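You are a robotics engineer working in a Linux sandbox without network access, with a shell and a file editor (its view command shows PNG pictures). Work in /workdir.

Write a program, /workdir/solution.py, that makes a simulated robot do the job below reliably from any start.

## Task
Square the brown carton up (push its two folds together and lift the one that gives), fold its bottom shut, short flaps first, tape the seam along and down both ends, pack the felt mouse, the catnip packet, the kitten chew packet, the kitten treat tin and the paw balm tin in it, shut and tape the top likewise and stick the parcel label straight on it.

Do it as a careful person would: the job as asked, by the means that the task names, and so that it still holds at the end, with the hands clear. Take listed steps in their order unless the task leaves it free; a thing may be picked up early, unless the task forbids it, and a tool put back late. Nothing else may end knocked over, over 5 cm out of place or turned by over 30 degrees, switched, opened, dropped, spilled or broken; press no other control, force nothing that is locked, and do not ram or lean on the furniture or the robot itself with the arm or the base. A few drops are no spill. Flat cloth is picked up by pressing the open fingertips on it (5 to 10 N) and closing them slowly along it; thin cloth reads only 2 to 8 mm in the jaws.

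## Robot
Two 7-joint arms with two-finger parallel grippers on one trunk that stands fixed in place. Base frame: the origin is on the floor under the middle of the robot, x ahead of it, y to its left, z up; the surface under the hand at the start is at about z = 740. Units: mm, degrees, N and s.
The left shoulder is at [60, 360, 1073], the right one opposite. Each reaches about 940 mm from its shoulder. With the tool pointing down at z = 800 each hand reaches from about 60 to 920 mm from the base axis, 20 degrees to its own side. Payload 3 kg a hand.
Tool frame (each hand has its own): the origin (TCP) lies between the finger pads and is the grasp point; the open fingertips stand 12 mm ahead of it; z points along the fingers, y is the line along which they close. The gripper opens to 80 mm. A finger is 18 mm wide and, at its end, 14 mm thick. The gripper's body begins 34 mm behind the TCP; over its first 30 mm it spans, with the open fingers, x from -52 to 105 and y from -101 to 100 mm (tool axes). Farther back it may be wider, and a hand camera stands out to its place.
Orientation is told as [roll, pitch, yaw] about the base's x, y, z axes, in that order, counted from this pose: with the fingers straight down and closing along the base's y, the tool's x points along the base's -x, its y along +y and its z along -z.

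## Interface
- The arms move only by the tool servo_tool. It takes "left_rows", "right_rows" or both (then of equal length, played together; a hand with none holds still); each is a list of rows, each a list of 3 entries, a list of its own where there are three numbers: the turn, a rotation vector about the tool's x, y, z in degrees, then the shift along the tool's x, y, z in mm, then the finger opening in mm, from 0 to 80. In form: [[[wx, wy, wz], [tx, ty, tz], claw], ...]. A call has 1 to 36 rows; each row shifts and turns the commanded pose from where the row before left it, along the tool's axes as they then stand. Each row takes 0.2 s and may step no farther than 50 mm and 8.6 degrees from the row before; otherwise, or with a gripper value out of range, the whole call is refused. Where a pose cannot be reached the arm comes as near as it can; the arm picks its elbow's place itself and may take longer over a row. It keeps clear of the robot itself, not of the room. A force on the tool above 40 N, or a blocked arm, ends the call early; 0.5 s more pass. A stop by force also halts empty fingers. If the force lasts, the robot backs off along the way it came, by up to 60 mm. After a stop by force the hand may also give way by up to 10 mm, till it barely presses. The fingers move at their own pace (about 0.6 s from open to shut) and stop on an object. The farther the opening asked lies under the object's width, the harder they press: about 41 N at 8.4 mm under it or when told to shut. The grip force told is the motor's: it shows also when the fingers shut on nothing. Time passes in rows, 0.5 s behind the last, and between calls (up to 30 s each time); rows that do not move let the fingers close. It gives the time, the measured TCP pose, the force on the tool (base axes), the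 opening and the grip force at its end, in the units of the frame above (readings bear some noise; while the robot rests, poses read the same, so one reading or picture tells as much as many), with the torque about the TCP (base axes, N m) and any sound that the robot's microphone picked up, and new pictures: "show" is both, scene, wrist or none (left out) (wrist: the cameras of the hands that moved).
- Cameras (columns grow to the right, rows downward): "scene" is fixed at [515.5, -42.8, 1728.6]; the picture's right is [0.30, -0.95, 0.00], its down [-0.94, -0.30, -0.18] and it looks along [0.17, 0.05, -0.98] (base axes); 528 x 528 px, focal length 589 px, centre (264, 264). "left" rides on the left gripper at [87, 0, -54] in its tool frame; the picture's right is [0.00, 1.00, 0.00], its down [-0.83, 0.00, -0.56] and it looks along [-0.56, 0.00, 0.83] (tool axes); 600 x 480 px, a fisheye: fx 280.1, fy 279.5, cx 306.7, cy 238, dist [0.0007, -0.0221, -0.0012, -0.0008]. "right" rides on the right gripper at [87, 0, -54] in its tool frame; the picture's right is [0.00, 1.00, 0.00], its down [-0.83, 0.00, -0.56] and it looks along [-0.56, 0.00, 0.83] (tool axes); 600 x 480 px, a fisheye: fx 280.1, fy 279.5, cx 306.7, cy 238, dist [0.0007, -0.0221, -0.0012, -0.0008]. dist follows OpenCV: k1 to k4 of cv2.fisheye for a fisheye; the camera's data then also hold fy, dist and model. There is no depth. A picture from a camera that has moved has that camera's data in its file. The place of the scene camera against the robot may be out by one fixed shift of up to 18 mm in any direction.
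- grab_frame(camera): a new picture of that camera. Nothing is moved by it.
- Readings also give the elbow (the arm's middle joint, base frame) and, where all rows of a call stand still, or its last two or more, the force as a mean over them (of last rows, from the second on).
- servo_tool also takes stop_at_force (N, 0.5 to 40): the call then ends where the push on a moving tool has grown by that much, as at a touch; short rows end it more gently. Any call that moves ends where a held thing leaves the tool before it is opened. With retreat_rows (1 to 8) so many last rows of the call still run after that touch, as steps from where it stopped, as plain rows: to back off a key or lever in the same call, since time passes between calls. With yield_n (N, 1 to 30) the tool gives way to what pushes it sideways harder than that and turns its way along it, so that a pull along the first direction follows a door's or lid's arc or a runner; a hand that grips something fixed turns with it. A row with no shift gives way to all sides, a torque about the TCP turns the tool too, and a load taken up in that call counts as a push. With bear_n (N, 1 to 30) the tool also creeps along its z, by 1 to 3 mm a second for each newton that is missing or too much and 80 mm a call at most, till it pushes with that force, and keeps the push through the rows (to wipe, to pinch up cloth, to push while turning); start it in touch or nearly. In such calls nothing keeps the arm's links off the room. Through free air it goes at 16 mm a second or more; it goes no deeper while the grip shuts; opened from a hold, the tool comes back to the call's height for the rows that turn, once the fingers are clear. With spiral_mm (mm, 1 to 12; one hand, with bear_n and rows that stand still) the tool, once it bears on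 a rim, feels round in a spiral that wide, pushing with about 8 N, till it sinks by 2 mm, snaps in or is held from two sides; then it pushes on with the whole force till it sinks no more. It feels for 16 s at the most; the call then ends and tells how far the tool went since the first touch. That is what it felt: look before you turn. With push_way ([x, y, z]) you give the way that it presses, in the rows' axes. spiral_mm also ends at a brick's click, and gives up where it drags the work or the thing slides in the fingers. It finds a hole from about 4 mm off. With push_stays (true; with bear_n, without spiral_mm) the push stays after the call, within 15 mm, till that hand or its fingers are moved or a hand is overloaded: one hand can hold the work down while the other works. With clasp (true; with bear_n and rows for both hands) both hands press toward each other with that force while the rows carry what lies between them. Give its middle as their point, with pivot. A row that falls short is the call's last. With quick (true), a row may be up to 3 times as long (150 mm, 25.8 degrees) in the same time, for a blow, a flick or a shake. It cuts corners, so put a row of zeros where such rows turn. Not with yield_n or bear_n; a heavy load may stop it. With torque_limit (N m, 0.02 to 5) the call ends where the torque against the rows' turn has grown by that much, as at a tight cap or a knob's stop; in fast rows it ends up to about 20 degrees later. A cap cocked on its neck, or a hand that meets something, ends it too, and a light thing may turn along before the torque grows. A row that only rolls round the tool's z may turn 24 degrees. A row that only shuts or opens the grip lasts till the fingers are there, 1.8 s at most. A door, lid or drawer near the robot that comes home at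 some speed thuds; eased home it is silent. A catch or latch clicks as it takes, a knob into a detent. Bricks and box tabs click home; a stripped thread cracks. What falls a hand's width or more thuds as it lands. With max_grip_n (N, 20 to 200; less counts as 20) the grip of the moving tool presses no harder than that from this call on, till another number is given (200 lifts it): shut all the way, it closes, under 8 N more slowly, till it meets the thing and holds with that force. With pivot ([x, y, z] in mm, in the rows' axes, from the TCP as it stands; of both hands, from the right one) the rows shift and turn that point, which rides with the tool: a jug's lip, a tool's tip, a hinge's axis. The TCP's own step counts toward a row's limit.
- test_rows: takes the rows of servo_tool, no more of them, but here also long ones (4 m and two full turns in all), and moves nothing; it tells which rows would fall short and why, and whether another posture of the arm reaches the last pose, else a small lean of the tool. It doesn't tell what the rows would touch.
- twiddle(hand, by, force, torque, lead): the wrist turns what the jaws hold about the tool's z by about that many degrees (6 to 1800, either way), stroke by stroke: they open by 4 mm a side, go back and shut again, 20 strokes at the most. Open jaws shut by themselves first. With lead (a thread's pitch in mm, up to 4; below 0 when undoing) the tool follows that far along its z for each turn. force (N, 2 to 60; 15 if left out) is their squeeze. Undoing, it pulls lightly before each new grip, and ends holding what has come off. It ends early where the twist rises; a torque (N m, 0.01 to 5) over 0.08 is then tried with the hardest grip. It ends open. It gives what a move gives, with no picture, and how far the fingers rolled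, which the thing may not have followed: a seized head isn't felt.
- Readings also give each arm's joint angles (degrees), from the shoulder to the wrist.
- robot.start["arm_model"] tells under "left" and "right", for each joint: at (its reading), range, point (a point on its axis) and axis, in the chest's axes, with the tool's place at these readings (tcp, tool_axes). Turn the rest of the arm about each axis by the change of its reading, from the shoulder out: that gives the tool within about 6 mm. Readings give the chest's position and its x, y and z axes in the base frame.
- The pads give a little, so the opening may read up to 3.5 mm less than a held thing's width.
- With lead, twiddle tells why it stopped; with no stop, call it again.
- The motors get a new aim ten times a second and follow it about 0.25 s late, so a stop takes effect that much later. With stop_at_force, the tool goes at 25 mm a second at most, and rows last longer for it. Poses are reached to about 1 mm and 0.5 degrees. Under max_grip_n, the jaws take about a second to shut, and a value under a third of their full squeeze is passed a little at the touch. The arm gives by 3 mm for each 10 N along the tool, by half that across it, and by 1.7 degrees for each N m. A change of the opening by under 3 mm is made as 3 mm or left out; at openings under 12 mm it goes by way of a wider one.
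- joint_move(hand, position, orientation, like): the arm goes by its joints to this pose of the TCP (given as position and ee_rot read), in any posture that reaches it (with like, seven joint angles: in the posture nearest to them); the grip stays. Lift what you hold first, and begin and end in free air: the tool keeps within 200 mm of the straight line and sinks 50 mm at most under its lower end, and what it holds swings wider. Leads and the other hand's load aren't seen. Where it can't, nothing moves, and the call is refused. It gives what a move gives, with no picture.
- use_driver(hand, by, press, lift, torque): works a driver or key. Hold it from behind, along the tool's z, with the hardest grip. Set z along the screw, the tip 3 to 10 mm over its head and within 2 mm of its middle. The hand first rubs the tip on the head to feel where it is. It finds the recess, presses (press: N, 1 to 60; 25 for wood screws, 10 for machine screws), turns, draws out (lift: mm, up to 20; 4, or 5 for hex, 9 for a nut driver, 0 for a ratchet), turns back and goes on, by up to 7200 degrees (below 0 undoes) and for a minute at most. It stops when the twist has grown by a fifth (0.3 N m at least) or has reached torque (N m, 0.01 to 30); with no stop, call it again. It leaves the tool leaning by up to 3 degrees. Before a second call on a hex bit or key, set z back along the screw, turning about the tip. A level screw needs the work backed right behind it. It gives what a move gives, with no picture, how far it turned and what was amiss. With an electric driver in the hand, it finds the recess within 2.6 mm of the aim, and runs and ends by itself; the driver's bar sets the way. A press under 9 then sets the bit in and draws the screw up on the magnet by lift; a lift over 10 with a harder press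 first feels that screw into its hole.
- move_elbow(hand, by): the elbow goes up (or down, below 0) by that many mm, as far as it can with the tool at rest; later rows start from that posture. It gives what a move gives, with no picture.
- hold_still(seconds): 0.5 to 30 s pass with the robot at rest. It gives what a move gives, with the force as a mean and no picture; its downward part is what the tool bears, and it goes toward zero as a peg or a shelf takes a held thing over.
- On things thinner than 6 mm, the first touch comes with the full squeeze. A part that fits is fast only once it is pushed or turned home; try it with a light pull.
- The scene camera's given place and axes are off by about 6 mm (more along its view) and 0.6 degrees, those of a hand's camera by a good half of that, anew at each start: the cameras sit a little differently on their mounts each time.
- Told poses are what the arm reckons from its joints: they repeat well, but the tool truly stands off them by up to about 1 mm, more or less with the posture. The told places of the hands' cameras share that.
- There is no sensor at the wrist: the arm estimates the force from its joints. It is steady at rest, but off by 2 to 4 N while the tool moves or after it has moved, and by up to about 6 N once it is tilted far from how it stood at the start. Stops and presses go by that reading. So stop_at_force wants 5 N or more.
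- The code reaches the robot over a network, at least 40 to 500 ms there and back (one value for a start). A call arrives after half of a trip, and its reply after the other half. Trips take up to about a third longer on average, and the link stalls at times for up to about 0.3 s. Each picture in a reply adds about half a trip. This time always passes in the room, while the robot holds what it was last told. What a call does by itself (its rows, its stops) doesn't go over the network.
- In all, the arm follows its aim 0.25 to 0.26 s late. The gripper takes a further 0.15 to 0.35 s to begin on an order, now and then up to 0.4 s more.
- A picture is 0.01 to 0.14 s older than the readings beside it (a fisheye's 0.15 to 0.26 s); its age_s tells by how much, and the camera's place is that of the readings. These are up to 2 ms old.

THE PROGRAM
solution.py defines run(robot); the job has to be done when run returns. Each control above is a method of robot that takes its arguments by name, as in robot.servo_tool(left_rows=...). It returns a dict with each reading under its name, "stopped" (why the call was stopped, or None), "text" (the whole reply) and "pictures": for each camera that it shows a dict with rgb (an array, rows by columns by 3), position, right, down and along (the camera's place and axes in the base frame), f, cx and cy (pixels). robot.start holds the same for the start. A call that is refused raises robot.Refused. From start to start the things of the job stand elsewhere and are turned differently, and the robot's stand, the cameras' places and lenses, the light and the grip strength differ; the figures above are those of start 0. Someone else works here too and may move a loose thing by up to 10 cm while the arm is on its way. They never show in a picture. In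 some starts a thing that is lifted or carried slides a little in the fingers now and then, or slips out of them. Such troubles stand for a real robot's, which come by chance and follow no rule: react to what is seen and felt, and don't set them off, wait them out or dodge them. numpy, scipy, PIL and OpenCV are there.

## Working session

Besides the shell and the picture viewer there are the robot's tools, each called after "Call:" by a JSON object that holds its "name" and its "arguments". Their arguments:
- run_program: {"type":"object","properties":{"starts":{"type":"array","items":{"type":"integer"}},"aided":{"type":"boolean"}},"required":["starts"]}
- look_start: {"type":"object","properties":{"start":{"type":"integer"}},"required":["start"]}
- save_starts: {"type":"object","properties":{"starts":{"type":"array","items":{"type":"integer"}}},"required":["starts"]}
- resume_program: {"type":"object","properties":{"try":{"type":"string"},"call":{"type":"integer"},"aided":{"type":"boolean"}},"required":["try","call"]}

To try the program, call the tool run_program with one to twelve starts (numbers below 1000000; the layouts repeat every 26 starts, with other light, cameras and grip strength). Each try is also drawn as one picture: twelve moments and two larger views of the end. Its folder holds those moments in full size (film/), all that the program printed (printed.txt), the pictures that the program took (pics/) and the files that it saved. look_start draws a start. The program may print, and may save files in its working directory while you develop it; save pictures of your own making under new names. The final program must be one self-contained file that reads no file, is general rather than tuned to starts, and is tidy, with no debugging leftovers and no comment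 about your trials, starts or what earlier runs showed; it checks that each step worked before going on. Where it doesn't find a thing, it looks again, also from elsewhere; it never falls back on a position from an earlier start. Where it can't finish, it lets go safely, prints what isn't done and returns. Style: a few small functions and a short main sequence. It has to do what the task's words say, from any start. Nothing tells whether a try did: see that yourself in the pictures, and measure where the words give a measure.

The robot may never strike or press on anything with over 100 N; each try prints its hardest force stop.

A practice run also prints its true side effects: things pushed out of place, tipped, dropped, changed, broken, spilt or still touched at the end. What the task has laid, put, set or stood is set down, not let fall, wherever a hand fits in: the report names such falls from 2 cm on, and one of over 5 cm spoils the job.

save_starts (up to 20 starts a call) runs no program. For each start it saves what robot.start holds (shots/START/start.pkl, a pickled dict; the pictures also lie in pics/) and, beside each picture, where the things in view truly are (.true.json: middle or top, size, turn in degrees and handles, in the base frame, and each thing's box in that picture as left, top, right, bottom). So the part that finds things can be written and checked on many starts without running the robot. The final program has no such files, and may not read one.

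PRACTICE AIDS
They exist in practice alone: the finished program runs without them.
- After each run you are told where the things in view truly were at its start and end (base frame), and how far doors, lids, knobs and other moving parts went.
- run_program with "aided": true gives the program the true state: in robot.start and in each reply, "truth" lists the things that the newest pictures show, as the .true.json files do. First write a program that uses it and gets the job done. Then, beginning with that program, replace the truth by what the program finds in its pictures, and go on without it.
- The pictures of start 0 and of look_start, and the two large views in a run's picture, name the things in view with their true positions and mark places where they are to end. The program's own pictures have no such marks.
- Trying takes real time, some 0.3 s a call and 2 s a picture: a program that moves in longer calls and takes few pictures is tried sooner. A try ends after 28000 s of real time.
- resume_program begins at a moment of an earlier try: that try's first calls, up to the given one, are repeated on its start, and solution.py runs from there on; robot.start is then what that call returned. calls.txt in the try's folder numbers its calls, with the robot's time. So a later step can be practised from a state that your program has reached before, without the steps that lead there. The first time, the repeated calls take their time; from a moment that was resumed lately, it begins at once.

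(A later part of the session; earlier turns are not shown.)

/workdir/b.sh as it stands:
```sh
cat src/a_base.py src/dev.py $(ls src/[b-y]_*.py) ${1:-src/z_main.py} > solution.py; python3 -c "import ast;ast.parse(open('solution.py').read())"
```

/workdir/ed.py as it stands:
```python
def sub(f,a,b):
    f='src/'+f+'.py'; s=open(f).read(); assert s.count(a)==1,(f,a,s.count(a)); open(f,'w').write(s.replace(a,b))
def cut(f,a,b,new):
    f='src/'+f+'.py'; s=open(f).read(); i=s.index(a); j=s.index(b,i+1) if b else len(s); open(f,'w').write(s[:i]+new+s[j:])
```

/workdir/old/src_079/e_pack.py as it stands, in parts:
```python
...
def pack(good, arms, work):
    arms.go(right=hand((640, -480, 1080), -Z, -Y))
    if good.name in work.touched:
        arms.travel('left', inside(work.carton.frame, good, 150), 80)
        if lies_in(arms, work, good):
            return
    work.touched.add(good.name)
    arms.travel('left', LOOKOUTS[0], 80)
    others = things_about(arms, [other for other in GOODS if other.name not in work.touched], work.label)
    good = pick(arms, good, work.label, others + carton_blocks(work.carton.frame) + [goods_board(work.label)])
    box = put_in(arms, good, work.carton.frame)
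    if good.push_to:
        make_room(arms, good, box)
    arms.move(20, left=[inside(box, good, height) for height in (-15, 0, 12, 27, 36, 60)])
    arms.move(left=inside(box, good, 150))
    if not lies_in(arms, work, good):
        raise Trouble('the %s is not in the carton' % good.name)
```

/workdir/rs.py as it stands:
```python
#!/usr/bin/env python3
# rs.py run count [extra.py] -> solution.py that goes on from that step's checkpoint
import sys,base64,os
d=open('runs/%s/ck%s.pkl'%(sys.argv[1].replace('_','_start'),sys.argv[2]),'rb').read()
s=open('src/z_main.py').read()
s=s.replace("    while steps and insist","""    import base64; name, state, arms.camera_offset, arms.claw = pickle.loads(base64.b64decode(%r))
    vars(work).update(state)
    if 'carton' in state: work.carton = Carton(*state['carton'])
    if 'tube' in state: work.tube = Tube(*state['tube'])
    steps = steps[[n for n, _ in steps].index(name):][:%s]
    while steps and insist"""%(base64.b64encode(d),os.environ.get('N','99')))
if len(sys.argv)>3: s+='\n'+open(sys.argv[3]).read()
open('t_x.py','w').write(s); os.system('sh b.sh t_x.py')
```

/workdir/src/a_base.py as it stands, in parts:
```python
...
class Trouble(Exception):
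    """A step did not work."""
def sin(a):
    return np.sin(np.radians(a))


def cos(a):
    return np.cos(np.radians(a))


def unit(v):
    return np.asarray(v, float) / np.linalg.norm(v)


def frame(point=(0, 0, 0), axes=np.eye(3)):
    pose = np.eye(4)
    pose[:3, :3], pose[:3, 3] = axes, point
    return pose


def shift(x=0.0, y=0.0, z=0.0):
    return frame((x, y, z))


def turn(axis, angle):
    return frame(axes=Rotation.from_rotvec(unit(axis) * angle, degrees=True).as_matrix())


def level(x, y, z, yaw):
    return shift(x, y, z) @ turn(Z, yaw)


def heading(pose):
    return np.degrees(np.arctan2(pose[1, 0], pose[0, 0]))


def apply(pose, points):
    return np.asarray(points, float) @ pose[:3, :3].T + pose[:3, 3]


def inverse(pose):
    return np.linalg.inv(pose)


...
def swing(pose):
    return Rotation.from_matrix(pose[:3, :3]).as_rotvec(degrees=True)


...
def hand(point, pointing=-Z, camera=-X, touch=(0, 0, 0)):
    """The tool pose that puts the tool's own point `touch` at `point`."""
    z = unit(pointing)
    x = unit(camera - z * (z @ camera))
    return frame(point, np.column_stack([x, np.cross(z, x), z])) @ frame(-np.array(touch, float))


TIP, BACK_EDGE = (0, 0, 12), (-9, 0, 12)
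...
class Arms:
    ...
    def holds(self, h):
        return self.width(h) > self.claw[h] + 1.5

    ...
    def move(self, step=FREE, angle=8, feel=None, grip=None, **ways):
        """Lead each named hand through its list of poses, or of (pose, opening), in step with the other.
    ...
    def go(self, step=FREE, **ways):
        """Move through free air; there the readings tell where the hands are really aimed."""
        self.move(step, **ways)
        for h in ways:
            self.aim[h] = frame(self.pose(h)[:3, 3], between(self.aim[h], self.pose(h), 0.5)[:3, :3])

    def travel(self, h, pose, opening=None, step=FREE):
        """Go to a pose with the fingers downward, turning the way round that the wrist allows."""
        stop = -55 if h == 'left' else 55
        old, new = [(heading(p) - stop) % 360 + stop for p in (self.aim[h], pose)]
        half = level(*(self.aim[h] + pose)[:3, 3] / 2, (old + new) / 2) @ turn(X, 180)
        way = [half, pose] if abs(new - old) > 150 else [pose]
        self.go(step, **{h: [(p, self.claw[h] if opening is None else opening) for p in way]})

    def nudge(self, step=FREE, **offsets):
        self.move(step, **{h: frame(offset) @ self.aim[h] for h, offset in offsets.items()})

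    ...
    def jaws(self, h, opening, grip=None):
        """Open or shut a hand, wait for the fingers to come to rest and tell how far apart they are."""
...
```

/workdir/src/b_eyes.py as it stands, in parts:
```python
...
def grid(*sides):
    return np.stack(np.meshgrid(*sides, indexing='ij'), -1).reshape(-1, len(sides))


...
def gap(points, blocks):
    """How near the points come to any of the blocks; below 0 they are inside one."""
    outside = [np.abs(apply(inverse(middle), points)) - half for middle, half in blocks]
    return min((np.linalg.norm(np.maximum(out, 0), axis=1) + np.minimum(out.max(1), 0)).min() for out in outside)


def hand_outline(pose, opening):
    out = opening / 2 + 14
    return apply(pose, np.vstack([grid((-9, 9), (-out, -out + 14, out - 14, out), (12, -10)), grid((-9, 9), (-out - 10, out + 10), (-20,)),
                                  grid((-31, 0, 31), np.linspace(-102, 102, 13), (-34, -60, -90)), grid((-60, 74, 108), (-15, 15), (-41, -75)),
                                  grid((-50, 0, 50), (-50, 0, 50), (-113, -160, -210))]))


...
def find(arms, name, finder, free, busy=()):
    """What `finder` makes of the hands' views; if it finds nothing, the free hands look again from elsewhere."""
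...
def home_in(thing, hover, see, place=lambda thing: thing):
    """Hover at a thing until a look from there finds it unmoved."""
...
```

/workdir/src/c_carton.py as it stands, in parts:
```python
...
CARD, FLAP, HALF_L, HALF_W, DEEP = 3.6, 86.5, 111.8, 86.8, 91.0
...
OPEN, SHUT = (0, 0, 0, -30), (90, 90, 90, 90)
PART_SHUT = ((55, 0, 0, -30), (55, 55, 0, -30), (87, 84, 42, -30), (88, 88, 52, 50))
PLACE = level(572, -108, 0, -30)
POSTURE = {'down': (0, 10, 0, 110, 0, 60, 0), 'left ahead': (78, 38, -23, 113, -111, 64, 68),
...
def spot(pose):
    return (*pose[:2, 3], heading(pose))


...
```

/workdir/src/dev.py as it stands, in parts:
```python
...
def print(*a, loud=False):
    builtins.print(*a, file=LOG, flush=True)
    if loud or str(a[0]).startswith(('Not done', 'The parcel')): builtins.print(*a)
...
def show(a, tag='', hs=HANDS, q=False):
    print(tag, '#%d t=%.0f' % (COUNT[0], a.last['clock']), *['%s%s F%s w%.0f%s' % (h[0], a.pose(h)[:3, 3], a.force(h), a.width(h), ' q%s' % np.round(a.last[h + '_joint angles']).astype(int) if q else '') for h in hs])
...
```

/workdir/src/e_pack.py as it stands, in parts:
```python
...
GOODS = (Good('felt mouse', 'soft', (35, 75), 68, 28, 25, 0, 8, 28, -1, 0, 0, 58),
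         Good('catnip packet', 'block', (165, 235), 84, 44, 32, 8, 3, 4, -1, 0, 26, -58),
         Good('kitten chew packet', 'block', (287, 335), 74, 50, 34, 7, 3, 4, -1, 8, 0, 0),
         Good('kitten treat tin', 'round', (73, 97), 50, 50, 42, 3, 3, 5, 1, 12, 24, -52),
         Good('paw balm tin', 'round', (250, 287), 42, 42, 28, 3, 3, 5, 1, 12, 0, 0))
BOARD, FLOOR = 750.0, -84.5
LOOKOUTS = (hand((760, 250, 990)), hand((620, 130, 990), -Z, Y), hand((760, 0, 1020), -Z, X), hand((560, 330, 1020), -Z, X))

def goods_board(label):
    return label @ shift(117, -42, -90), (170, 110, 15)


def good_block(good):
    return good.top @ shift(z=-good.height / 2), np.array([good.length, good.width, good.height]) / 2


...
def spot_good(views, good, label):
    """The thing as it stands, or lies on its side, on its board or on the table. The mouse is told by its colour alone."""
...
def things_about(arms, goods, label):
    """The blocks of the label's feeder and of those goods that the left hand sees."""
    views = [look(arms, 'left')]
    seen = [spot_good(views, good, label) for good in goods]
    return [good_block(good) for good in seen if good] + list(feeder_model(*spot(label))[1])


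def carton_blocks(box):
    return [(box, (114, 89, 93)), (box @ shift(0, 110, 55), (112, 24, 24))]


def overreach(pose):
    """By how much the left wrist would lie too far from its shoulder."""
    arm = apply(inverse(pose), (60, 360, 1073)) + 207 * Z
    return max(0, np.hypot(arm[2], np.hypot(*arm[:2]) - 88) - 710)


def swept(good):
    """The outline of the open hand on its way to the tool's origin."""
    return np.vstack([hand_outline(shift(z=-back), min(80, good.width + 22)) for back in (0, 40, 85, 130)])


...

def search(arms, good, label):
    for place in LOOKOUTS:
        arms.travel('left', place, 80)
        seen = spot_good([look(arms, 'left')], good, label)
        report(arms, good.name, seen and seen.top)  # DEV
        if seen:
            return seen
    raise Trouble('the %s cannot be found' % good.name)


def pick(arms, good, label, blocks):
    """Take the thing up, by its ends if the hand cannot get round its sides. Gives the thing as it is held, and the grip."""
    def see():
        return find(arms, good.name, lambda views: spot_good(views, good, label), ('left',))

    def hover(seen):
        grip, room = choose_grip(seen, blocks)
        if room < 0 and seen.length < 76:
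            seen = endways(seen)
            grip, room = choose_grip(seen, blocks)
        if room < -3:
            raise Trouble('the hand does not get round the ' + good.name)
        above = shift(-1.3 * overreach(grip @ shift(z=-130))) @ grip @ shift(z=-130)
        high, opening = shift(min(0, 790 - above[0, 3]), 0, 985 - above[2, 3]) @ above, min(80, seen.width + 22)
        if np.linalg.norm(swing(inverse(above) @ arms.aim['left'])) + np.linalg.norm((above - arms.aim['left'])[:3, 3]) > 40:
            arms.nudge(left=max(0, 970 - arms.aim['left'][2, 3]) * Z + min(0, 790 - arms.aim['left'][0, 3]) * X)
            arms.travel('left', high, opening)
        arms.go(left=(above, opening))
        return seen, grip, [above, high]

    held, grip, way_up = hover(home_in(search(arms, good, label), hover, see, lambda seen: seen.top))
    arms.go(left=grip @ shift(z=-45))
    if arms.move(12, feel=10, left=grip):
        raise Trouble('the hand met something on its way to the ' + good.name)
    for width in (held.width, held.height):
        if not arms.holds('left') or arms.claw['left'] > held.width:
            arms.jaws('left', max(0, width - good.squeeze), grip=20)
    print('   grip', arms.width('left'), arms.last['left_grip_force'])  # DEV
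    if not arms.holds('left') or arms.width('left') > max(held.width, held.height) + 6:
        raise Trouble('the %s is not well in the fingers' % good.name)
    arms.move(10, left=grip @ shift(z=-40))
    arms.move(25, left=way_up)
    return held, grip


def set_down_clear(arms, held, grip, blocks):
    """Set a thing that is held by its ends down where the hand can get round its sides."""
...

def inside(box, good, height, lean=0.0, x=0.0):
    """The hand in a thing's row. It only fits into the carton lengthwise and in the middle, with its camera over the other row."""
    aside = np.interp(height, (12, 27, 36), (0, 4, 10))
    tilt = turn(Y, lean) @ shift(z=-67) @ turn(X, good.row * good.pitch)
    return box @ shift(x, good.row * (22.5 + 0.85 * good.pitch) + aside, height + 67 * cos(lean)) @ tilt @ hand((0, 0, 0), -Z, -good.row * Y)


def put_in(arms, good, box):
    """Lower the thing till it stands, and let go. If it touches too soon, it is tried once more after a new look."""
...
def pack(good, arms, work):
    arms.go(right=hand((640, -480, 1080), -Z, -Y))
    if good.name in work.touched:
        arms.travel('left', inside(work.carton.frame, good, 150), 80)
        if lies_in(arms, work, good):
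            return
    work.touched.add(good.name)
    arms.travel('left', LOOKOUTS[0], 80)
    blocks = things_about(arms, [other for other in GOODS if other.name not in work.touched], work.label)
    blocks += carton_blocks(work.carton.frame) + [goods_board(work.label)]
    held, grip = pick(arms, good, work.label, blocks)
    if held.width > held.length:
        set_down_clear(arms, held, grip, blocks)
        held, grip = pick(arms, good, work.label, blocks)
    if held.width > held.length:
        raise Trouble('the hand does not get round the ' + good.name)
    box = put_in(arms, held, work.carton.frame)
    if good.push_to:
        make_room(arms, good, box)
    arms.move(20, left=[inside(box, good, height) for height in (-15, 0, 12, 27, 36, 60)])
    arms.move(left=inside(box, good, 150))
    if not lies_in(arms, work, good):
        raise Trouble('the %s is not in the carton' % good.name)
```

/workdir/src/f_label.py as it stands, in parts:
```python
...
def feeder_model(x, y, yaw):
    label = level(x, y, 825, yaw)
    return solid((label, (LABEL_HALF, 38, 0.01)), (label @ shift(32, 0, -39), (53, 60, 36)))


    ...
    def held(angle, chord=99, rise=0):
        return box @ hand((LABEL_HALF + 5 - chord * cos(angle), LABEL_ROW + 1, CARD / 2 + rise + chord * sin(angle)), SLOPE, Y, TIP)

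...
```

View /workdir/v/a.png

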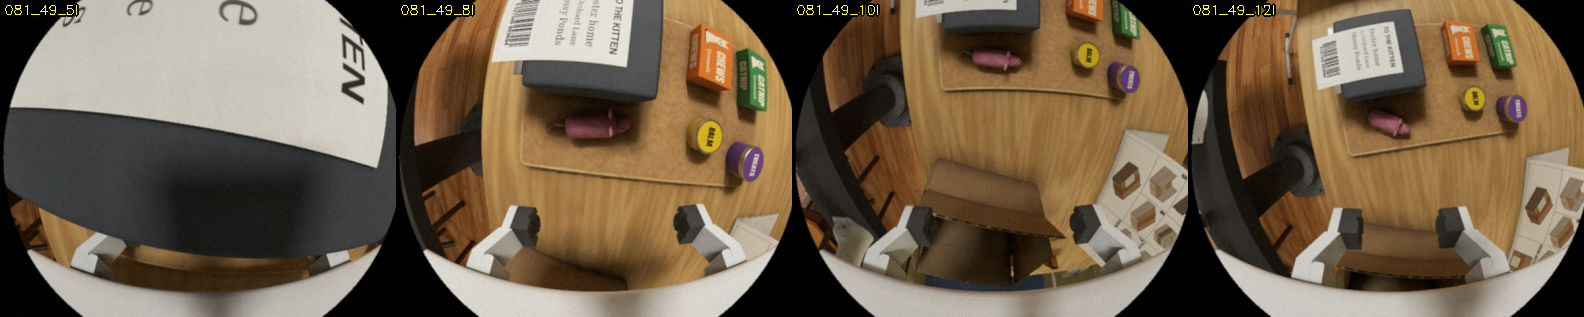

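```bash
cd /workdir && cat > e1.py <<'E'
from ed import *
cut('e_pack','def swept','def search','''def swept(opening):
    """The outline of the hand on its way to the tool's origin."""
    return np.vstack([hand_outline(shift(z=-back), opening) for back in (0, 40, 85, 130)])


def strain(pose):
    """How awkward a pose is for the left arm."""
    twist = abs((heading(pose) + 50) % 360 - 180)
    return twist / 20 + 5 * max(0, twist - 150) + 10 * overreach(pose)


def grip_pose(good, yaw, askew, roll=0, pitch=0):
    middle = good.top @ turn(Z, yaw) @ shift(good.grip_along, 0, -good.grip_depth)
    return middle @ turn(Z, askew) @ turn(X, roll) @ turn(Y, pitch) @ hand((0, 0, 0), -Z, X)


def choose_grip(good, blocks):
    """The grip that is in reach, keeps the hand clear on its way and is least askew, and how clear it keeps."""
    def cost(angles):
        grip = grip_pose(good, *angles)
        outline = apply(grip, sweep)
        return (10 * max(0, 7 - gap(outline, blocks)) + np.linalg.norm(angles[1:] - (0, 0, good.pitch))
                + 200 * (outline[:, 2].min() < good.top[2, 3] - good.height) + strain(grip))

    sweep = swept(good.width + 22)
    if good.length == good.width:
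        choices = grid(range(0, 360, 15), (0,), (-14, -7, 0, 7, 14), range(-42, 43, 6))
    else:
        choices = grid((0, 180), range(-30, 31, 10), range(-25, 26, 5), (-40, -30, -20, -10, 0, 12, 25, 40))
    best = min(choices, key=cost)
    grip = grip_pose(good, *best)
    print('   choice', best, round(gap(apply(grip, sweep), blocks)), good.top[:3, 3], good.height)  # DEV
    return grip, gap(apply(grip, sweep), blocks)


def push_clear(arms, good, blocks):
    """Push a thing that the hand cannot get round to where it can, with shut fingers from behind."""
    def on_way(points, way):
        return np.vstack([points + part * way for part in (0, 0.25, 0.5, 0.75, 1)])

    grips = [apply(grip_pose(good, yaw, askew), swept(good.width + 22)) for yaw in (0, 180) for askew in (-20, 0, 20)]
    rim = apply(good.top, grid(np.linspace(-0.5, 0.5, 5), (-0.5, 0, 0.5), (1,)) * (good.length, good.width, 7 - good.height))
    plans, sweep = [], swept(0)
    for heads, far in grid(range(0, 360, 90), range(24, 121, 12)):
        track = good.top @ turn(Z, heads)
        way, behind = far * track[:3, 0], (good.width if heads % 180 else good.length) / 2 + 14
        worth = (far / 10 + 5 * max(0, 7 - max(gap(outline + way, blocks) for outline in grips))
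                 + 2 * max(0, 5 - gap(on_way(rim, way), blocks)) + max(0, abs(track[0, 3] + way[0] - 690) - 140))
        for yaw, lean in grid(range(0, 360, 90), (0, -12, 12, -24, 24)):
            start = track @ shift(-behind - 14, 0, 8 - good.height) @ turn(Z, yaw) @ turn(Y, lean) @ hand((0, 0, 0), -Z, X, TIP)
            push = way + 14 * unit(way)
            plans.append((worth + 10 * max(0, 7 - gap(on_way(apply(start, sweep), push), blocks)) + strain(start) / 4 + abs(lean) / 12, start, push))
    _, start, push = min(plans, key=lambda plan: plan[0])
    print('   push', _, push, heading(start), start[:3, 2], gap(on_way(apply(start, sweep), push), blocks))  # DEV
    arms.travel('left', start @ shift(z=-220), 0)
    arms.go(left=start @ shift(z=-45))
    arms.move(6, feel=7, left=start)
    show(arms, 'behind %s' % start[:3, 3], ('left',), q=True)  # DEV
    arms.move(5, feel=8, left=frame(push) @ arms.aim['left'])
    show(arms, 'pushed', ('left',), q=True)  # DEV
    arms.go(20, left=[frame(-4 * unit(push)) @ arms.aim['left'] @ shift(z=-back) for back in (0, 220)])


''')
cut('e_pack','def pick','def inside','''def pick(arms, good, label, blocks):
    """Take the thing up, and tell how it lay."""
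    def see():
        return find(arms, good.name, lambda views: spot_good(views, good, label), ('left',))

    def hover(seen):
        grip, room = choose_grip(seen, blocks)
        above = shift(-1.3 * overreach(grip @ shift(z=-130))) @ grip @ shift(z=-130)
        high = shift(min(0, 790 - above[0, 3]), 0, 985 - above[2, 3]) @ above
        if np.linalg.norm(swing(inverse(above) @ arms.aim['left'])) + np.linalg.norm((above - arms.aim['left'])[:3, 3]) > 40:
            arms.nudge(left=max(0, 970 - arms.aim['left'][2, 3]) * Z + min(0, 790 - arms.aim['left'][0, 3]) * X)
            arms.travel('left', high, seen.width + 22)
        arms.go(left=(above, seen.width + 22))
        return grip, room, [above, high]

    for pushes_left in (2, 1, 0):
        seen = home_in(search(arms, good, label), hover, see, lambda seen: seen.top)
        grip, room, way_up = hover(seen)
        if room > 2.5 or not pushes_left:
            break
        push_clear(arms, seen, blocks)
    arms.go(left=grip @ shift(z=-45))
    if arms.move(12, feel=10, left=grip):
        raise Trouble('the hand met something on its way to the ' + good.name)
    for width in (seen.width, seen.height):
        if not arms.holds('left') or arms.claw['left'] > seen.width:
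            arms.jaws('left', max(0, width - good.squeeze), grip=20)
    print('   grip', arms.width('left'), arms.last['left_grip_force'])  # DEV
    if not arms.holds('left') or arms.width('left') > max(seen.width, seen.height) + 6:
        raise Trouble('the %s is not well in the fingers' % good.name)
    arms.move(10, left=grip @ shift(z=-40))
    arms.move(25, left=way_up)
    return seen


''')
cut('e_pack','''    held, grip = pick(arms, good, work.label, blocks)
    if held.width''','''    box = put_in''','''    good = pick(arms, good, work.label, blocks)
''')
sub('e_pack','box = put_in(arms, held, work','box = put_in(arms, good, work')
sub('e_pack',"+ list(feeder_model(*spot(label))[1])","+ [(label, (60, 42, 8)), feeder_model(*spot(label))[1][1]]")
sub('e_pack',"carton_blocks(work.carton.frame) + [goods_board(work.label)]","carton_blocks(work.carton.frame) + [goods_board(shift(z=-2) @ work.label)]")
E
python3 e1.py && N=1 python3 rs.py 079_49 210
```

```text
(no output)
```

Call:
{"name": "resume_program", "arguments": {"try": "079_start49", "call": 210, "aided": true}}

```text
start 49: the program ran to its end; ended at 578 s after 81 calls; force stops 0; side effects: none; picture: runs/082_start49/film.png
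truly, at the start (base frame, mm): brown carton middle [630.0, 5.0, 742.0], turned -78.0 degrees; felt mouse middle [661.0, 173.0, 762.0], turned 0.0 degrees; brown carton inside top [591.0, -3.0, 828.0], turned -78.0 degrees; catnip packet middle [836.0, 313.0, 766.0], turned -88.0 degrees; kitten chew packet middle [752.0, 315.0, 767.0], turned -93.0 degrees; kitten treat tin middle [836.0, 193.0, 771.0], turned -90.0 degrees; paw balm tin middle [756.0, 215.0, 764.0], turned -90.0 degrees; parcel label middle [583.0, 297.0, 825.0], turned -90.0 degrees; label feeder middle [609.0, 297.0, 787.0], turned -90.0 degrees; brown carton back wall middle [664.0, -162.0, 752.0], turned to 178.0 degrees (shut 90.0, open 0.0); brown carton right wall middle [669.0, -187.0, 745.0], turned to 2.0 degrees (shut 90.0, open 0.0); brown carton back bottom flap middle [577.0, -180.0, 752.0], turned to 0.0 degrees (shut 90.0, open 0.0); brown carton right bottom flap middle [586.0, -204.0, 745.0], turned to -0.0 degrees (shut 90.0, open 0.0); brown carton back top flap middle [751.0, -144.0, 752.0], turned to 0.0 degrees (shut 90.0, open 0.0); brown carton right top flap middle [753.0, -169.0, 745.0], turned to -0.0 degrees (shut 90.0, open 0.0); goods board middle [700.0, 255.0, 745.0], turned -90.0 degrees
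truly, at the end (base frame, mm): brown carton middle [558.0, -196.0, 787.0], turned 160.0 degrees; felt mouse middle [621.0, -174.0, 759.0], turned 59.0 degrees; brown carton inside top [588.0, -114.0, 748.0], turned 160.0 degrees; catnip packet middle [836.0, 313.0, 766.0], turned -88.0 degrees; kitten chew packet middle [752.0, 315.0, 767.0], turned -93.0 degrees; kitten treat tin middle [836.0, 193.0, 771.0], turned -90.0 degrees; paw balm tin middle [756.0, 215.0, 764.0], turned -90.0 degrees; parcel label middle [583.0, 297.0, 825.0], turned -90.0 degrees; brown carton front top flap middle [558.0, -196.0, 876.0], turned to -0.1 degrees (shut 90.0, open 0.0); label feeder middle [609.0, 297.0, 787.0], turned -90.0 degrees; brown carton left top flap middle [690.0, -151.0, 872.0], turned to -0.0 degrees (shut 90.0, open 0.0); blue tape gun middle [690.0, -419.0, 779.0], turned 12.0 degrees; tape gun board middle [697.0, -418.0, 745.0], turned -81.0 degrees; goods board middle [700.0, 255.0, 745.0], turned -90.0 degrees; brown carton left wall middle [690.0, -151.0, 787.0], turned to 87.7 degrees (shut 90.0, open 0.0); brown carton right top flap middle [479.0, -75.0, 872.0], turned to -1.5 degrees (shut 90.0, open 0.0)
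truly, parts that move: brown carton back wall turns from 90 (shut) to 0 (open) degrees: 178 at the start, 92.3 to 178 on the way, 92.3 at the end; brown carton right wall turns from 90 (shut) to 0 (open) degrees: 2 at the start, 2 to 87.7 on the way, 87.7 at the end; brown carton back bottom flap turns from 90 (shut) to 0 (open) degrees: 0 at the start, 0 to 90.1 on the way, 90.1 at the end; brown carton right bottom flap turns from 90 (shut) to 0 (open) degrees: -0 at the start, -0 to 89.9 on the way, 89.9 at the end; brown carton back top flap turns from 90 (shut) to 0 (open) degrees: 0 at the start, -29.3 to 0 on the way, -29.2 at the end; brown carton right top flap turns from 90 (shut) to 0 (open) degrees: -0 at the start, -1.5 to 0.1 on the way, -1.5 at the end; brown carton front top flap turns from 90 (shut) to 0 (open) degrees: -0.1 at the start, -0.1 to -0.1 on the way, -0.1 at the end; brown carton left top flap turns from 90 (shut) to 0 (open) degrees: -0 at the start, -0 to -0 on the way, -0 at the end
FAILED #31 t=484 a pose was out of reach | move:148 < go:153 < hover:1127 < pick:1132 < pack:1210
The parcel is done.
```

```bash
cd /workdir && cut -c1-200 runs/082_start49/log.txt | head -40
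```

```text
STEP #0 t=421 pack the felt mouse
SEE 1 #3 t=428 carton [ 580.5 -110.5  -19.1   -1.8   -0.3    0.5   -1.3  -28.4] q0.18 err [-0.5  1.7  0.9  0.9] bt-29 fb90 ft0 lt0 rt0 
   packed
   in box felt mouse [] []
SEE 2 #8 t=436 felt mouse None q0.18 err  
SEE 3 #10 t=439 felt mouse [623.  204.    6.3] q0.00 err [19.  3.] 
   choice [  0  30   0 -40] -9 [623. 204. 775.] 25
SEE 4 #14 t=445 felt mouse [620.7 203.8   9.5] q0.00 err [16.7  2.8] 
   choice [  0  20   0 -40] -9 [620.7 203.8 775. ] 25
   push 77.53920461701567 [-120.3  -20.1    0. ] 99.46232604980467 [-0.1  0.4 -0.9] 4.14703611368179
behind [682.7 209.2 769. ] #18 t=457 l[682.  209.7 768.3] F[ 1.7 -0.1 -0.1] w0 q[ 11  48   8  93 -33  56 -40]
pushed #19 t=463 l[561.5 189.4 768.5] F[-0.8  2.  -1.4] w0 q[ 12  35  11 118 -37  48 -29]
SEE 5 #22 t=469 felt mouse None q0.00 err  tilt 27
SEE 6 #24 t=472 felt mouse [508.6 189.9  11.3] q0.00 err [17.6  3.9] tilt 27
   choice [  0 -10   0 -20] 5 [508.6 189.9 765. ] 25
SEE 7 #28 t=479 felt mouse [510.8 189.3   9.5] q0.00 err [19.8  3.3] tilt 27
   choice [  0 -10   0 -40] 6 [510.8 189.3 765. ] 25
   #30 tight left [ -14  -31   42  173  -22   -5 -128] travel
   #31 tight left [ -76  -30  114  170    2  -33 -133] hover
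   #31 NOTE left hand out of reach, approached as far as the arm can: row 4 (row 4: joint 6 at its end (1 is at the shoulder); short by 6.0 mm and 0.0 degrees)
FAILED #31 t=484 a pose was out of reach | move:148 < go:153 < hover:1127 < pick:1132 < pack:1210
end #31 t=484 l[427.6 189.2 863.4] F[ 1.7  0.6 -0.9] w50 q[ -76  -30  114  170    2  -33 -133] r[ 639.7 -481.3 1080.1] F[-1.2  1.3  1.3] w14 q[  -3    7   -9  108    1   65 -102]
SEE 8 #34 t=484 failed None q0.00 err  
While trying to pack the felt mouse: a pose was out of reach.
   #38 tight left [ -11  -65   55  168   52   32 -183] raise_hand
STEP #39 t=499 pack the felt mouse
SEE 9 #42 t=506 carton [ 580.2 -110.1  -19.8   -2.5   -0.6   -0.3   -1.5  -28.6] q0.17 err [-0.7  2.1  0.2  0.2] bt-29 fb90 ft0 lt0 rt0 
   packed
   in box felt mouse [] []
SEE 10 #47 t=513 felt mouse None q0.19 err  tilt 27
SEE 11 #49 t=517 felt mouse [509.7 188.8   8.1] q0.00 err [18.7  2.8] tilt 27
   choice [  0 -10   0 -40] 6 [509.7 188.8 765. ] 25
SEE 12 #53 t=524 felt mouse [511.7 189.9  10. ] q0.00 err [20.7  3.9] tilt 27
   choice [  0 -10   0 -40] 6 [511.7 189.9 765. ] 25
   grip 17.4 16.9
SEE 13 #63 t=541 carton [ 580.2 -110.9  -19.5   -2.1   -0.7   -0.2   -1.2  -29.5] q0.17 err [-0.7  1.3  0.5  0.5] bt-29 fb90 ft0 lt0 rt0 
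rest 774.0 #66 t=553 l[ 576.4 -132.5  774. ] F[-0.5  1.8  2.3] w17 q[ 27  55  21  83 -24  46 -53]
swept #71 t=562 l[ 576.8 -132.6  777.2] F[-1.6  1.  -0.3] w80 q[ 26  55  22  83 -25  47 -53]
SEE 14 #75 t=567 carton [ 583.8 -112.9  -20.2   -2.3   -1.9   -0.5   -1.   -29.1] q0.18 err [-1.2  0.6 -0.2 -0.4] bt-29 fb90 ft0 lt0 rt-1 
   packed felt[ 56. -44. -74.] y59 t35
```

```bash
cd /workdir && cat > e1.py <<'E'
from ed import *
cut('e_pack','def push_clear','''    print('   push''','''def push_clear(arms, good, blocks):
    """Push a thing that the hand cannot get round to where it can, with shut fingers from behind."""
    def on_way(points, way):
        return np.vstack([points + part * way for part in (0, 0.25, 0.5, 0.75, 1)])

    def worth(plan):
        way = plan[1] * (good.top @ turn(Z, plan[0]))[:3, 0]
        return (plan[1] / 10 + abs((plan[0] + 45) % 90 - 45) / 5 + 5 * max(0, 7 - max(gap(outline + way, blocks) for outline in grips))
                + max(0, 5 - gap(on_way(rim, way), blocks)) + 2 * max(0, abs(good.top[0, 3] + way[0] - 700) - 130))

    grips = [apply(grip_pose(good, yaw, askew), swept(good.width + 22)) for yaw in (0, 180) for askew in (-20, 0, 20)]
    rim = apply(good.top, grid(np.linspace(-0.5, 0.5, 5), (-0.4, 0, 0.4), (1,)) * (good.length, good.width, 7 - good.height))
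    plans = []
    for way, far in sorted(grid(grid(range(0, 360, 90), (-24, -12, 0, 12, 24)).sum(1), range(24, 121, 12)), key=worth)[:40]:
        track = good.top @ turn(Z, way)
        behind, push = np.hypot(good.length * cos(way), good.width * sin(way)) / 2 + 26, (far + 12) * track[:3, 0]
        for yaw, lean in grid(range(0, 360, 90), (0, -12, 12, -24, 24)):
            start = track @ shift(-behind, 0, 9 - good.height) @ turn(Z, yaw) @ turn(Y, lean) @ hand((0, 0, 0), -Z, X, TIP)
            room = gap(on_way(apply(start, swept(0)), push), blocks)
            plans.append((worth((way, far)) + 10 * max(0, 7 - room) + strain(start) / 4 + abs(lean) / 12, start, push))
    _, start, push = min(plans, key=lambda plan: plan[0])
''')
sub('e_pack',"gap(on_way(apply(start, sweep), push), blocks))  # DEV","gap(on_way(apply(start, swept(0)), push), blocks))  # DEV")
E
python3 e1.py; cat > k24.py <<'E'
import numpy as np, time, sys, builtins
for f in ('a_base','b_eyes','c_carton','d_tape','e_pack','f_label'): exec(open('src/%s.py'%f).read())
np.set_printoptions(precision=1, suppress=True, linewidth=200)
OUT=[]
def print(*a): OUT.append(a)
class Stop(Exception): pass
class A:
    def travel(s,*a): raise Stop
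label=level(583,297,825,0)
P={'felt mouse':(679,173,0),'catnip packet':(836,313,-88),'kitten chew packet':(752,315,-93),'kitten treat tin':(836,193,0),'paw balm tin':(756,215,0)}
G=[g._replace(top=level(*P[g.name][:2],750+g.height,P[g.name][2])) for g in GOODS]
rng=np.random.default_rng(int(sys.argv[2])); k=int(sys.argv[1])
cases=[(621,204,9),(613,168,0),(599,169,0)] if k==0 else []
fixed=[good_block(g) for g in G[k+1:]]+[(label,(60,42,8)),feeder_model(*spot(label))[1][1]]
blocks=fixed+carton_blocks(PLACE@shift(z=832.5))+[goods_board(shift(z=-2)@label)]
n=0
while n<int(sys.argv[3]):
    if cases: x,y,yaw=cases.pop(0)
    else:
        a=rng.uniform(0,360); r=rng.uniform(40,100); x,y,yaw=np.array(P[G[k].name])+(r*cos(a),r*sin(a),rng.uniform(-12,12))
    g=G[k]._replace(top=level(x,y,750+G[k].height,yaw))
    rim=apply(g.top,grid(np.linspace(-.5,.5,5),(-.5,0,.5),(1,))*(g.length,g.width,-10))
    if gap(rim,fixed)<8 or not (545<x<855 and 160<y<350): continue
    n+=1; OUT.clear(); t=time.time()
    grip,room=choose_grip(g,blocks); s='%d %d %d choice %s room %d'%(x,y,yaw,OUT[0][1],room)
    if room<=2.5:
        try: push_clear(A(),g,blocks)
        except Stop: pass
        o=OUT[-1]; g2=g._replace(top=frame(o[2]-12*unit(o[2]))@g.top); _,r2=choose_grip(g2,blocks)
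        s+=' | push cost %d %s head %d z %s gap %d -> %s %d  %.1fs'%(o[1],o[2][:2],o[3],o[4],o[5],OUT[-1][1],r2,time.time()-t)
    builtins.print(s)
E
python3 k24.py 0 0 16
```

```text
621 204 9 choice [  0  30   0 -30] room -10 | push cost 44 [ 92.7 -24.8] head 74 z [ 0.1  0.4 -0.9] gap 4 -> [180 -20   0   0] 7  8.6s
613 168 0 choice [180 -30   0 -40] room -5 | push cost 64 [84.  0.] head -90 z [ 0.  0. -1.] gap 1 -> [180 -20   0   0] 7  9.1s
599 169 0 choice [180  20  -5  12] room -8 | push cost 48 [120.   0.] head -90 z [ 0.  0. -1.] gap 3 -> [180   0   0   0] 7  9.4s
759 163 3 choice [180 -10   5 -10] room -3 | push cost 37 [-59.4   8.8] head 81 z [ 0.   0.2 -1. ] gap 4 -> [180   0   0   0] 6  9.6s
586 181 10 choice [  0  30   0 -20] room 0 | push cost 84 [-35.4  -6.5] head 100 z [-0.1  0.4 -0.9] gap 7 -> [  0  20   5 -10] 2  9.7s
636 202 -9 choice [180 -30   0 -40] room -4 | push cost 24 [83.9  3.2] head 92 z [-0.   0.4 -0.9] gap 7 -> [0 0 0 0] 6  9.7s
588 208 0 choice [180  20   0  25] room -11 | push cost 40 [117.4 -25. ] head 77 z [ 0.1  0.4 -0.9] gap 4 -> [  0 -20   0   0] 7  9.2s
610 207 11 choice [180  30  -5  12] room -11 | push cost 47 [105.6 -22.7] head 77 z [ 0.1  0.4 -0.9] gap 4 -> [180 -20   0   0] 7  9.5s
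607 174 6 choice [180  30   0  25] room -5 | push cost 73 [-47.7  -5.7] head -83 z [-0.   0.2 -1. ] gap 8 -> [180  30  -5   0] 2  9.4s
580 179 6 choice [180  30  -5  12] room 1 | push cost 83 [131.4 -12.4] head 84 z [ 0.   0.2 -1. ] gap 0 -> [180 -20   0   0] 7  9.3s
737 171 -7 choice [180  30  -5 -10] room 0 | push cost 8 [-45.2  16.1] head 160 z [ 0.2 -0.1 -1. ] gap 7 -> [180   0   0   0] 7  9.8s
634 166 11 choice [180  30  -5  12] room -6 | push cost 41 [84.  -0.6] head -90 z [ 0.  0. -1.] gap 4 -> [180 -20   0   0] 7  10.3s
753 162 -4 choice [180 -10   5 -10] room -3 | push cost 7 [-57.6  16.9] head 73 z [ 0.  0. -1.] gap 11 -> [180   0   0   0] 7  9.7s
610 190 6 choice [180  20  -5  12] room -9 | push cost 22 [119.5 -10.6] head 84 z [ 0.   0.4 -0.9] gap 7 -> [180   0   0   0] 7  9.6s
590 183 2 choice [180  30   0  25] room -5 | push cost 55 [122.8 -48.4] head 68 z [ 0.1  0.4 -0.9] gap 3 -> [180 -10   0   0] 7  9.7s
765 169 0 choice [180   0   5 -10] room -3 | push cost 89 [-58.6  12.8] head 77 z [ 0.  0. -1.] gap 0 -> [180   0   0   0] 6  9.5s
```

```bash
cd /workdir && cat > e1.py <<'E'
from ed import *
sub('c_carton',"PLACE = level(572, -108, 0, -30)","PLACE = level(572, -116, 0, -30)")
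sub('e_pack',"    return [(box, (114, 89, 93)), (box @ shift(0, 110, 55), (112, 24, 24))]","    return [(box, (114, 89, 93)), (box @ shift(y=HALF_W) @ turn(X, OPEN[3]) @ shift(z=45), (112, 10, 45))]")
sub('e_pack',"            room = gap(on_way(apply(start, swept(0)), push), blocks)\n","            room = gap(np.vstack([on_way(hand_outline(start, 0), way) for way in (push, 120 * Z)]), blocks)\n")
sub('e_pack',"            plans.append((worth((way, far)) + 10","            plans.append((worth((bearing, far)) + 10")
sub('e_pack',"    for way, far in sorted(","    for bearing, far in sorted(")
sub('e_pack',"""        track = good.top @ turn(Z, way)
        behind, push = np.hypot(good.length * cos(way), good.width * sin(way))""","""        track = good.top @ turn(Z, bearing)
        behind, push = np.hypot(good.length * cos(bearing), good.width * sin(bearing))""")
sub('e_pack',"gap(on_way(apply(start, swept(0)), push), blocks))  # DEV","gap(np.vstack([on_way(hand_outline(start, 0), way) for way in (push, 120 * Z)]), blocks))  # DEV")
sub('e_pack',"""    arms.travel('left', start @ shift(z=-220), 0)
    arms.go(left=start @ shift(z=-45))
""","""    arms.nudge(left=max(0, 990 - arms.aim['left'][2, 3]) * Z)
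    arms.travel('left', shift(z=220) @ start, 0)
    arms.go(20, left=shift(z=70) @ start)
""")
sub('e_pack',"[frame(-4 * unit(push)) @ arms.aim['left'] @ shift(z=-back) for back in (0, 220)]","[frame(z * Z - 4 * unit(push)) @ arms.aim['left'] for z in (0, 220)]")
E
python3 e1.py; sed -i 's/^G=\[/D=np.array([50,-50,0])*int(sys.argv[4]); P={k:tuple(np.array(v)+D) for k,v in P.items()}; label=frame(D)@label\nG=[/; s/if cases: x,y,yaw=cases.pop(0)/if cases: x,y,yaw=cases.pop(0)+D/; s/(545<x<855 and 160<y<350)/(545<x-D[0]<855 and 160<y-D[1]<350)/' k24.py; python3 k24.py 0 0 12 1 & python3 k24.py 0 1 12 0 > /tmp/o2; wait; cat /tmp/o2
```

```text
Traceback (most recent call last):
  File "/workdir/k24.py", line 28, in <module>
    try: push_clear(A(),g,blocks)
         ~~~~~~~~~~^^^^^^^^^^^^^^
  File "<string>", line 124, in push_clear
AttributeError: 'A' object has no attribute 'nudge'
Traceback (most recent call last):
  File "/workdir/k24.py", line 28, in <module>
    try: push_clear(A(),g,blocks)
         ~~~~~~~~~~^^^^^^^^^^^^^^
  File "<string>", line 124, in push_clear
AttributeError: 'A' object has no attribute 'nudge'
```

```bash
cd /workdir && sed -i 's/    def travel(s,\*a): raise Stop/    def __getattr__(s,a): raise Stop/' k24.py; python3 k24.py 0 0 12 1 & python3 k24.py 0 1 12 0 > /tmp/o2; wait; cat /tmp/o2
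```

```text
671 154 9 choice [  0  20   0 -40] room -9 | push cost 44 [ 92.7 -24.8] head 74 z [ 0.1  0.4 -0.9] gap 4 -> [180 -20   0   0] 7  7.2s
663 118 0 choice [180  30  -5  12] room -8 | push cost 71 [-60.   0.] head -90 z [ 0.  0. -1.] gap 9 -> [ 0 30  5  0] 1  7.3s
649 119 0 choice [180  30  -5  12] room -8 | push cost 71 [-60.   0.] head -90 z [ 0.  0. -1.] gap 8 -> [180  20   5   0] -2  7.2s
809 113 3 choice [180 -10   0  12] room -3 | push cost 92 [-71.2  10.5] head 171 z [ 0.4 -0.1 -0.9] gap -1 -> [180 -10   0   0] 7  7.4s
636 131 10 choice [  0  30   5 -10] room -1 | push cost 25 [-72.   2.] head -91 z [ 0.   0.2 -1. ] gap 7 -> [180  20   5   0] 5  8.4s
686 152 -9 choice [180 -30   0 -30] room -6 | push cost 21 [ 82.8 -14.3] head -99 z [ 0.1  0.4 -0.9] gap 6 -> [180   0   0   0] 7  7.7s
638 158 0 choice [180  20   0  25] room -11 | push cost 40 [117.4 -25. ] head 77 z [ 0.1  0.4 -0.9] gap 4 -> [  0 -20   0   0] 7  7.5s
660 157 11 choice [180  30  -5  12] room -11 | push cost 47 [105.6 -22.7] head 77 z [ 0.1  0.4 -0.9] gap 4 -> [180 -20   0   0] 7  9.4s
657 124 6 choice [180  20  -5  12] room -8 | push cost 56 [-83.7   7.5] head -95 z [ 0.   0.2 -1. ] gap 9 -> [180  30   5   0] 5  8.5s
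630 129 6 choice [  0  30   5 -10] room 0 | push cost 47 [-71.7   6.8] head -95 z [ 0.   0.2 -1. ] gap 8 -> [180  30   0   0] 4  8.5s
787 121 -7 choice [180  30  -5   0] room -1 | push cost 8 [-45.2  16.1] head 160 z [ 0.2 -0.1 -1. ] gap 7 -> [180   0   0   0] 7  7.9s
684 116 11 choice [  0  30   5 -10] room -7 | push cost 37 [-117.2   25.8] head -102 z [ 0.   0.2 -1. ] gap 7 -> [180  20   0   0] 3  7.7s
621 204 9 choice [  0  20   0 -40] room -9 | push cost 22 [95.9 -5. ] head -93 z [ 0.   0.4 -0.9] gap 7 -> [180 -10   0   0] 6  7.2s
613 168 0 choice [180 -30   0 -40] room -5 | push cost 13 [ 82.2 -17.5] head 78 z [ 0.1  0.4 -0.9] gap 6 -> [180 -20   0   0] 7  7.5s
599 169 0 choice [180  20  -5  12] room -8 | push cost 13 [ 93.9 -20. ] head -102 z [ 0.   0.2 -1. ] gap 9 -> [180 -20   0   0] 7  7.4s
582 165 -8 choice [180  30   0  25] room -4 | push cost 10 [ 94.9 -14.3] head -98 z [ 0.  0. -1.] gap 7 -> [180 -20   0   0] 7  7.2s
632 186 -2 choice [180 -30   0 -40] room 0 | push cost 8 [71.9 -2.9] head 87 z [ 0.   0.4 -0.9] gap 7 -> [180 -10   0   0] 5  8.0s
632 168 2 choice [180 -30   0 -40] room 1 | push cost 11 [ 71.1 -11.3] head 80 z [ 0.1  0.4 -0.9] gap 7 -> [180 -10  -5 -10] 7  8.1s
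608 168 6 choice [180  20  -5  12] room -8 | push cost 15 [ 91.3 -29.5] head -107 z [ 0.1  0.2 -1. ] gap 8 -> [180 -20   0   0] 7  7.5s
672 212 3 choice [180 -30   0 -20] room 1 | push cost 33 [59.9  3.7] head -86 z [-0.   0.4 -0.9] gap 7 -> [180   0   0   0] 4  7.7s
726 161 0 choice [180  10  -5   0] room 6
733 171 -5 choice [180  30  -5 -10] room 1 | push cost 3 [-35.8   3.7] head 174 z [ 0.2 -0.  -1. ] gap 7 -> [180   0   0   0] 7  7.6s
608 211 -1 choice [180 -30   0 -40] room -13 | push cost 25 [108.  -2.] head -91 z [ 0.   0.4 -0.9] gap 7 -> [180   0   0   0] 6  7.3s
626 176 -8 choice [180 -30   0 -40] room 4
```

```bash
cd /workdir && cat > e1.py <<'E'
from ed import *
cut('e_pack','def push_clear','''    print('   push''','''def push_clear(arms, good, blocks):
    """Push a thing that the hand cannot get round to where it can, with shut fingers from behind."""
    def on_way(points, way):
        return np.vstack([points + part * way for part in (0, 0.25, 0.5, 0.75, 1)])

    def cost(way):
        return (np.linalg.norm(way) / 10 + 5 * max(0, 7 - max(gap(outline + way, blocks) for outline in grips))
                + max(0, 5 - gap(on_way(rim, way), blocks)) + 2 * max(0, abs(good.top[0, 3] + way[0] - 690) - 140))

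    grips = [apply(grip_pose(good, yaw, askew), swept(good.width + 22)) for yaw in (0, 180) for askew in (-20, 0, 20)]
    rim = apply(good.top, grid(np.linspace(-0.5, 0.5, 5), (-0.4, 0, 0.4), (1,)) * (good.length, good.width, 7 - good.height))
    plans = []
    for side, slant in grid(range(0, 360, 90), (-24, -12, 0, 12, 24)):
        track = good.top @ turn(Z, side + slant)
        price, far = min((cost(far * track[:3, 0]) + abs(slant) / 5, far) for far in range(24, 133, 12))
        behind, push = np.hypot(good.length * cos(side + slant), good.width * sin(side + slant)) / 2 + 26, (far + 12) * track[:3, 0]
        for yaw, askew, lean in grid(range(0, 360, 90), (-12, 0, 12), range(-32, 33, 8)) if price < 50 else ():
            start = track @ shift(-behind, 0, 10 - good.height) @ turn(Z, yaw + askew) @ turn(Y, lean) @ hand((0, 0, 0), -Z, X, TIP)
            room = gap(np.vstack([on_way(hand_outline(start, 0), way) for way in (push, 120 * Z)]), blocks)
            plans.append((price + 8 * max(0, 7 - room) + strain(start) / 4 + abs(askew) / 4 + abs(lean) / 12, start, push))
    if not plans:
        raise Trouble('there is no room round the ' + good.name)
    _, start, push = min(plans, key=lambda plan: plan[0])
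''')
E
python3 e1.py;  python3 k24.py 0 0 16 1 & (python3 k24.py 2 1 8 0; python3 k24.py 1 1 6 1; python3 k24.py 4 1 5 1) > /tmp/o2; wait; cat /tmp/o2
```

```text
671 154 9 choice [  0  20   0 -40] room -9 | push cost 31 [ 92.7 -24.8] head 74 z [ 0.1  0.4 -0.9] gap 5 -> [180 -20   0   0] 7  5.3s
663 118 0 choice [180  30  -5  12] room -8 | push cost 23 [ 76.7 -34.2] head 65 z [ 0.1  0.3 -1. ] gap 5 -> [180 -20   0   0] 7  3.7s
649 119 0 choice [180  30  -5  12] room -8 | push cost 32 [ 87.7 -39. ] head 65 z [ 0.1  0.3 -1. ] gap 4 -> [180 -20   0   0] 7  3.6s
809 113 3 choice [180 -10   0  12] room -3 | push cost 20 [ 33.7 -12.5] head 159 z [-0.1  0.  -1. ] gap 6 -> [180 -20   0  12] 5  6.3s
636 131 10 choice [  0  30   5 -10] room -1 | push cost 33 [-93.3  22.5] head 64 z [ 0.1  0.2 -1. ] gap 5 -> [180  20   0   0] 7  5.2s
686 152 -9 choice [180 -30   0 -30] room -6 | push cost 20 [ 82.8 -14.3] head -87 z [-0.   0.4 -0.9] gap 7 -> [180   0   0   0] 7  4.2s
638 158 0 choice [180  20   0  25] room -11 | push cost 27 [117.4 -25. ] head 77 z [ 0.1  0.4 -0.9] gap 5 -> [  0 -20   0   0] 7  4.4s
660 157 11 choice [180  30  -5  12] room -11 | push cost 34 [105.6 -22.7] head 77 z [ 0.1  0.4 -0.9] gap 5 -> [180 -20   0   0] 7  4.4s
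657 124 6 choice [180  20  -5  12] room -8 | push cost 24 [ 91.7 -28.3] head 60 z [ 0.1  0.2 -1. ] gap 6 -> [180 -20   0   0] 7  3.8s
630 129 6 choice [  0  30   5 -10] room 0 | push cost 47 [-91.6  28.7] head 60 z [ 0.1  0.2 -1. ] gap 4 -> [180   0   5  12] 7  3.9s
787 121 -7 choice [180  30  -5   0] room -1 | push cost 8 [-45.2  16.1] head 160 z [ 0.3 -0.1 -1. ] gap 7 -> [180   0   0   0] 7  6.0s
684 116 11 choice [  0  30   5 -10] room -7 | push cost 27 [ 24. -55.] head -78 z [-0.1  0.3 -1. ] gap 5 -> [ 0 10  5 12] 7  4.8s
803 112 -4 choice [180 -10   0  12] room -3 | push cost 12 [ 34.5 -10.1] head 163 z [ 0.  0. -1.] gap 11 -> [180 -20  -5  12] 5  5.8s
660 140 6 choice [180  20  -5  12] room -9 | push cost 50 [-119.5   10.6] head -107 z [ 0.1  0.3 -1. ] gap 5 -> [180  30   0   0] 7  4.5s
640 133 2 choice [  0  30   0 -20] room -7 | push cost 46 [-82.8  13.9] head 68 z [ 0.1  0.3 -1. ] gap 7 -> [  0 -10   0 -40] 4  3.7s
815 119 0 choice [180   0   0  12] room -3 | push cost 37 [19.8 43.7] head 65 z [ 0.  0. -1.] gap 7 -> [180 -20   0  12] 2  5.7s
807 296 -94 choice [180   0   0  12] room 19
835 329 -92 choice [180   0   0  12] room 19
705 328 -95 choice [180 -30  10  12] room 0 | push cost 8 [ 6.7 71.7] head 174 z [-0.4  0.  -0.9] gap 8 -> [180   0   0  12] 20  5.0s
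833 295 -92 choice [180   0   0  12] room 19
705 310 -90 choice [180  30  20  25] room -9 | push cost 11 [ 0.1 96. ] head 179 z [-0.4  0.  -0.9] gap 7 -> [180   0   0  12] 21  4.4s
821 332 -93 choice [180   0   0  12] room 19
824 344 -84 choice [180   0   0  12] room 19
705 284 -84 choice [180  30  15  12] room -9 | push cost 22 [ 12.9 107.2] head 173 z [-0.4  0.  -0.9] gap 6 -> [180   0  10  12] 9  5.3s
860 299 -84 choice [180 -20  -5   0] room 6
866 224 -79 choice [ 0  0 10  0] room 9
895 220 -94 choice [180  30 -15  12] room 3
863 225 -87 choice [  0  10  10 -10] room 6
896 223 -99 choice [  0  30  15 -10] room 5
872 221 -78 choice [  0   0  10 -10] room 7
861 146 -1 choice [150   0   0  12] room 13
889 179 0 choice [135   0  -7  18] room 7
764 241 -4 choice [15  0  0 18] room 10
759 178 -2 choice [ 0  0  0 18] room 10
822 218 6 choice [210   0   0  12] room 8
```

```bash
cd /workdir && cat > e1.py <<'E'
from ed import *
sub('e_pack','''    return twist / 20 + 5 * max(0, twist - 150) + 10 * overreach(pose)''','''    folded = max(0, 340 - np.linalg.norm(apply(pose, -337 * Z) - SHOULDER))
    return twist / 20 + 5 * max(0, twist - 150) + 10 * overreach(pose) + folded''')
sub('e_pack',"apply(inverse(pose), (60, 360, 1073))","apply(inverse(pose), SHOULDER)")
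sub('e_pack',"BOARD, FLOOR = 750.0, -84.5\n","BOARD, FLOOR, SHOULDER = 750.0, -84.5, (60, 360, 1073)\n")
E
python3 e1.py; sh b.sh
```

```text
(no output)
```

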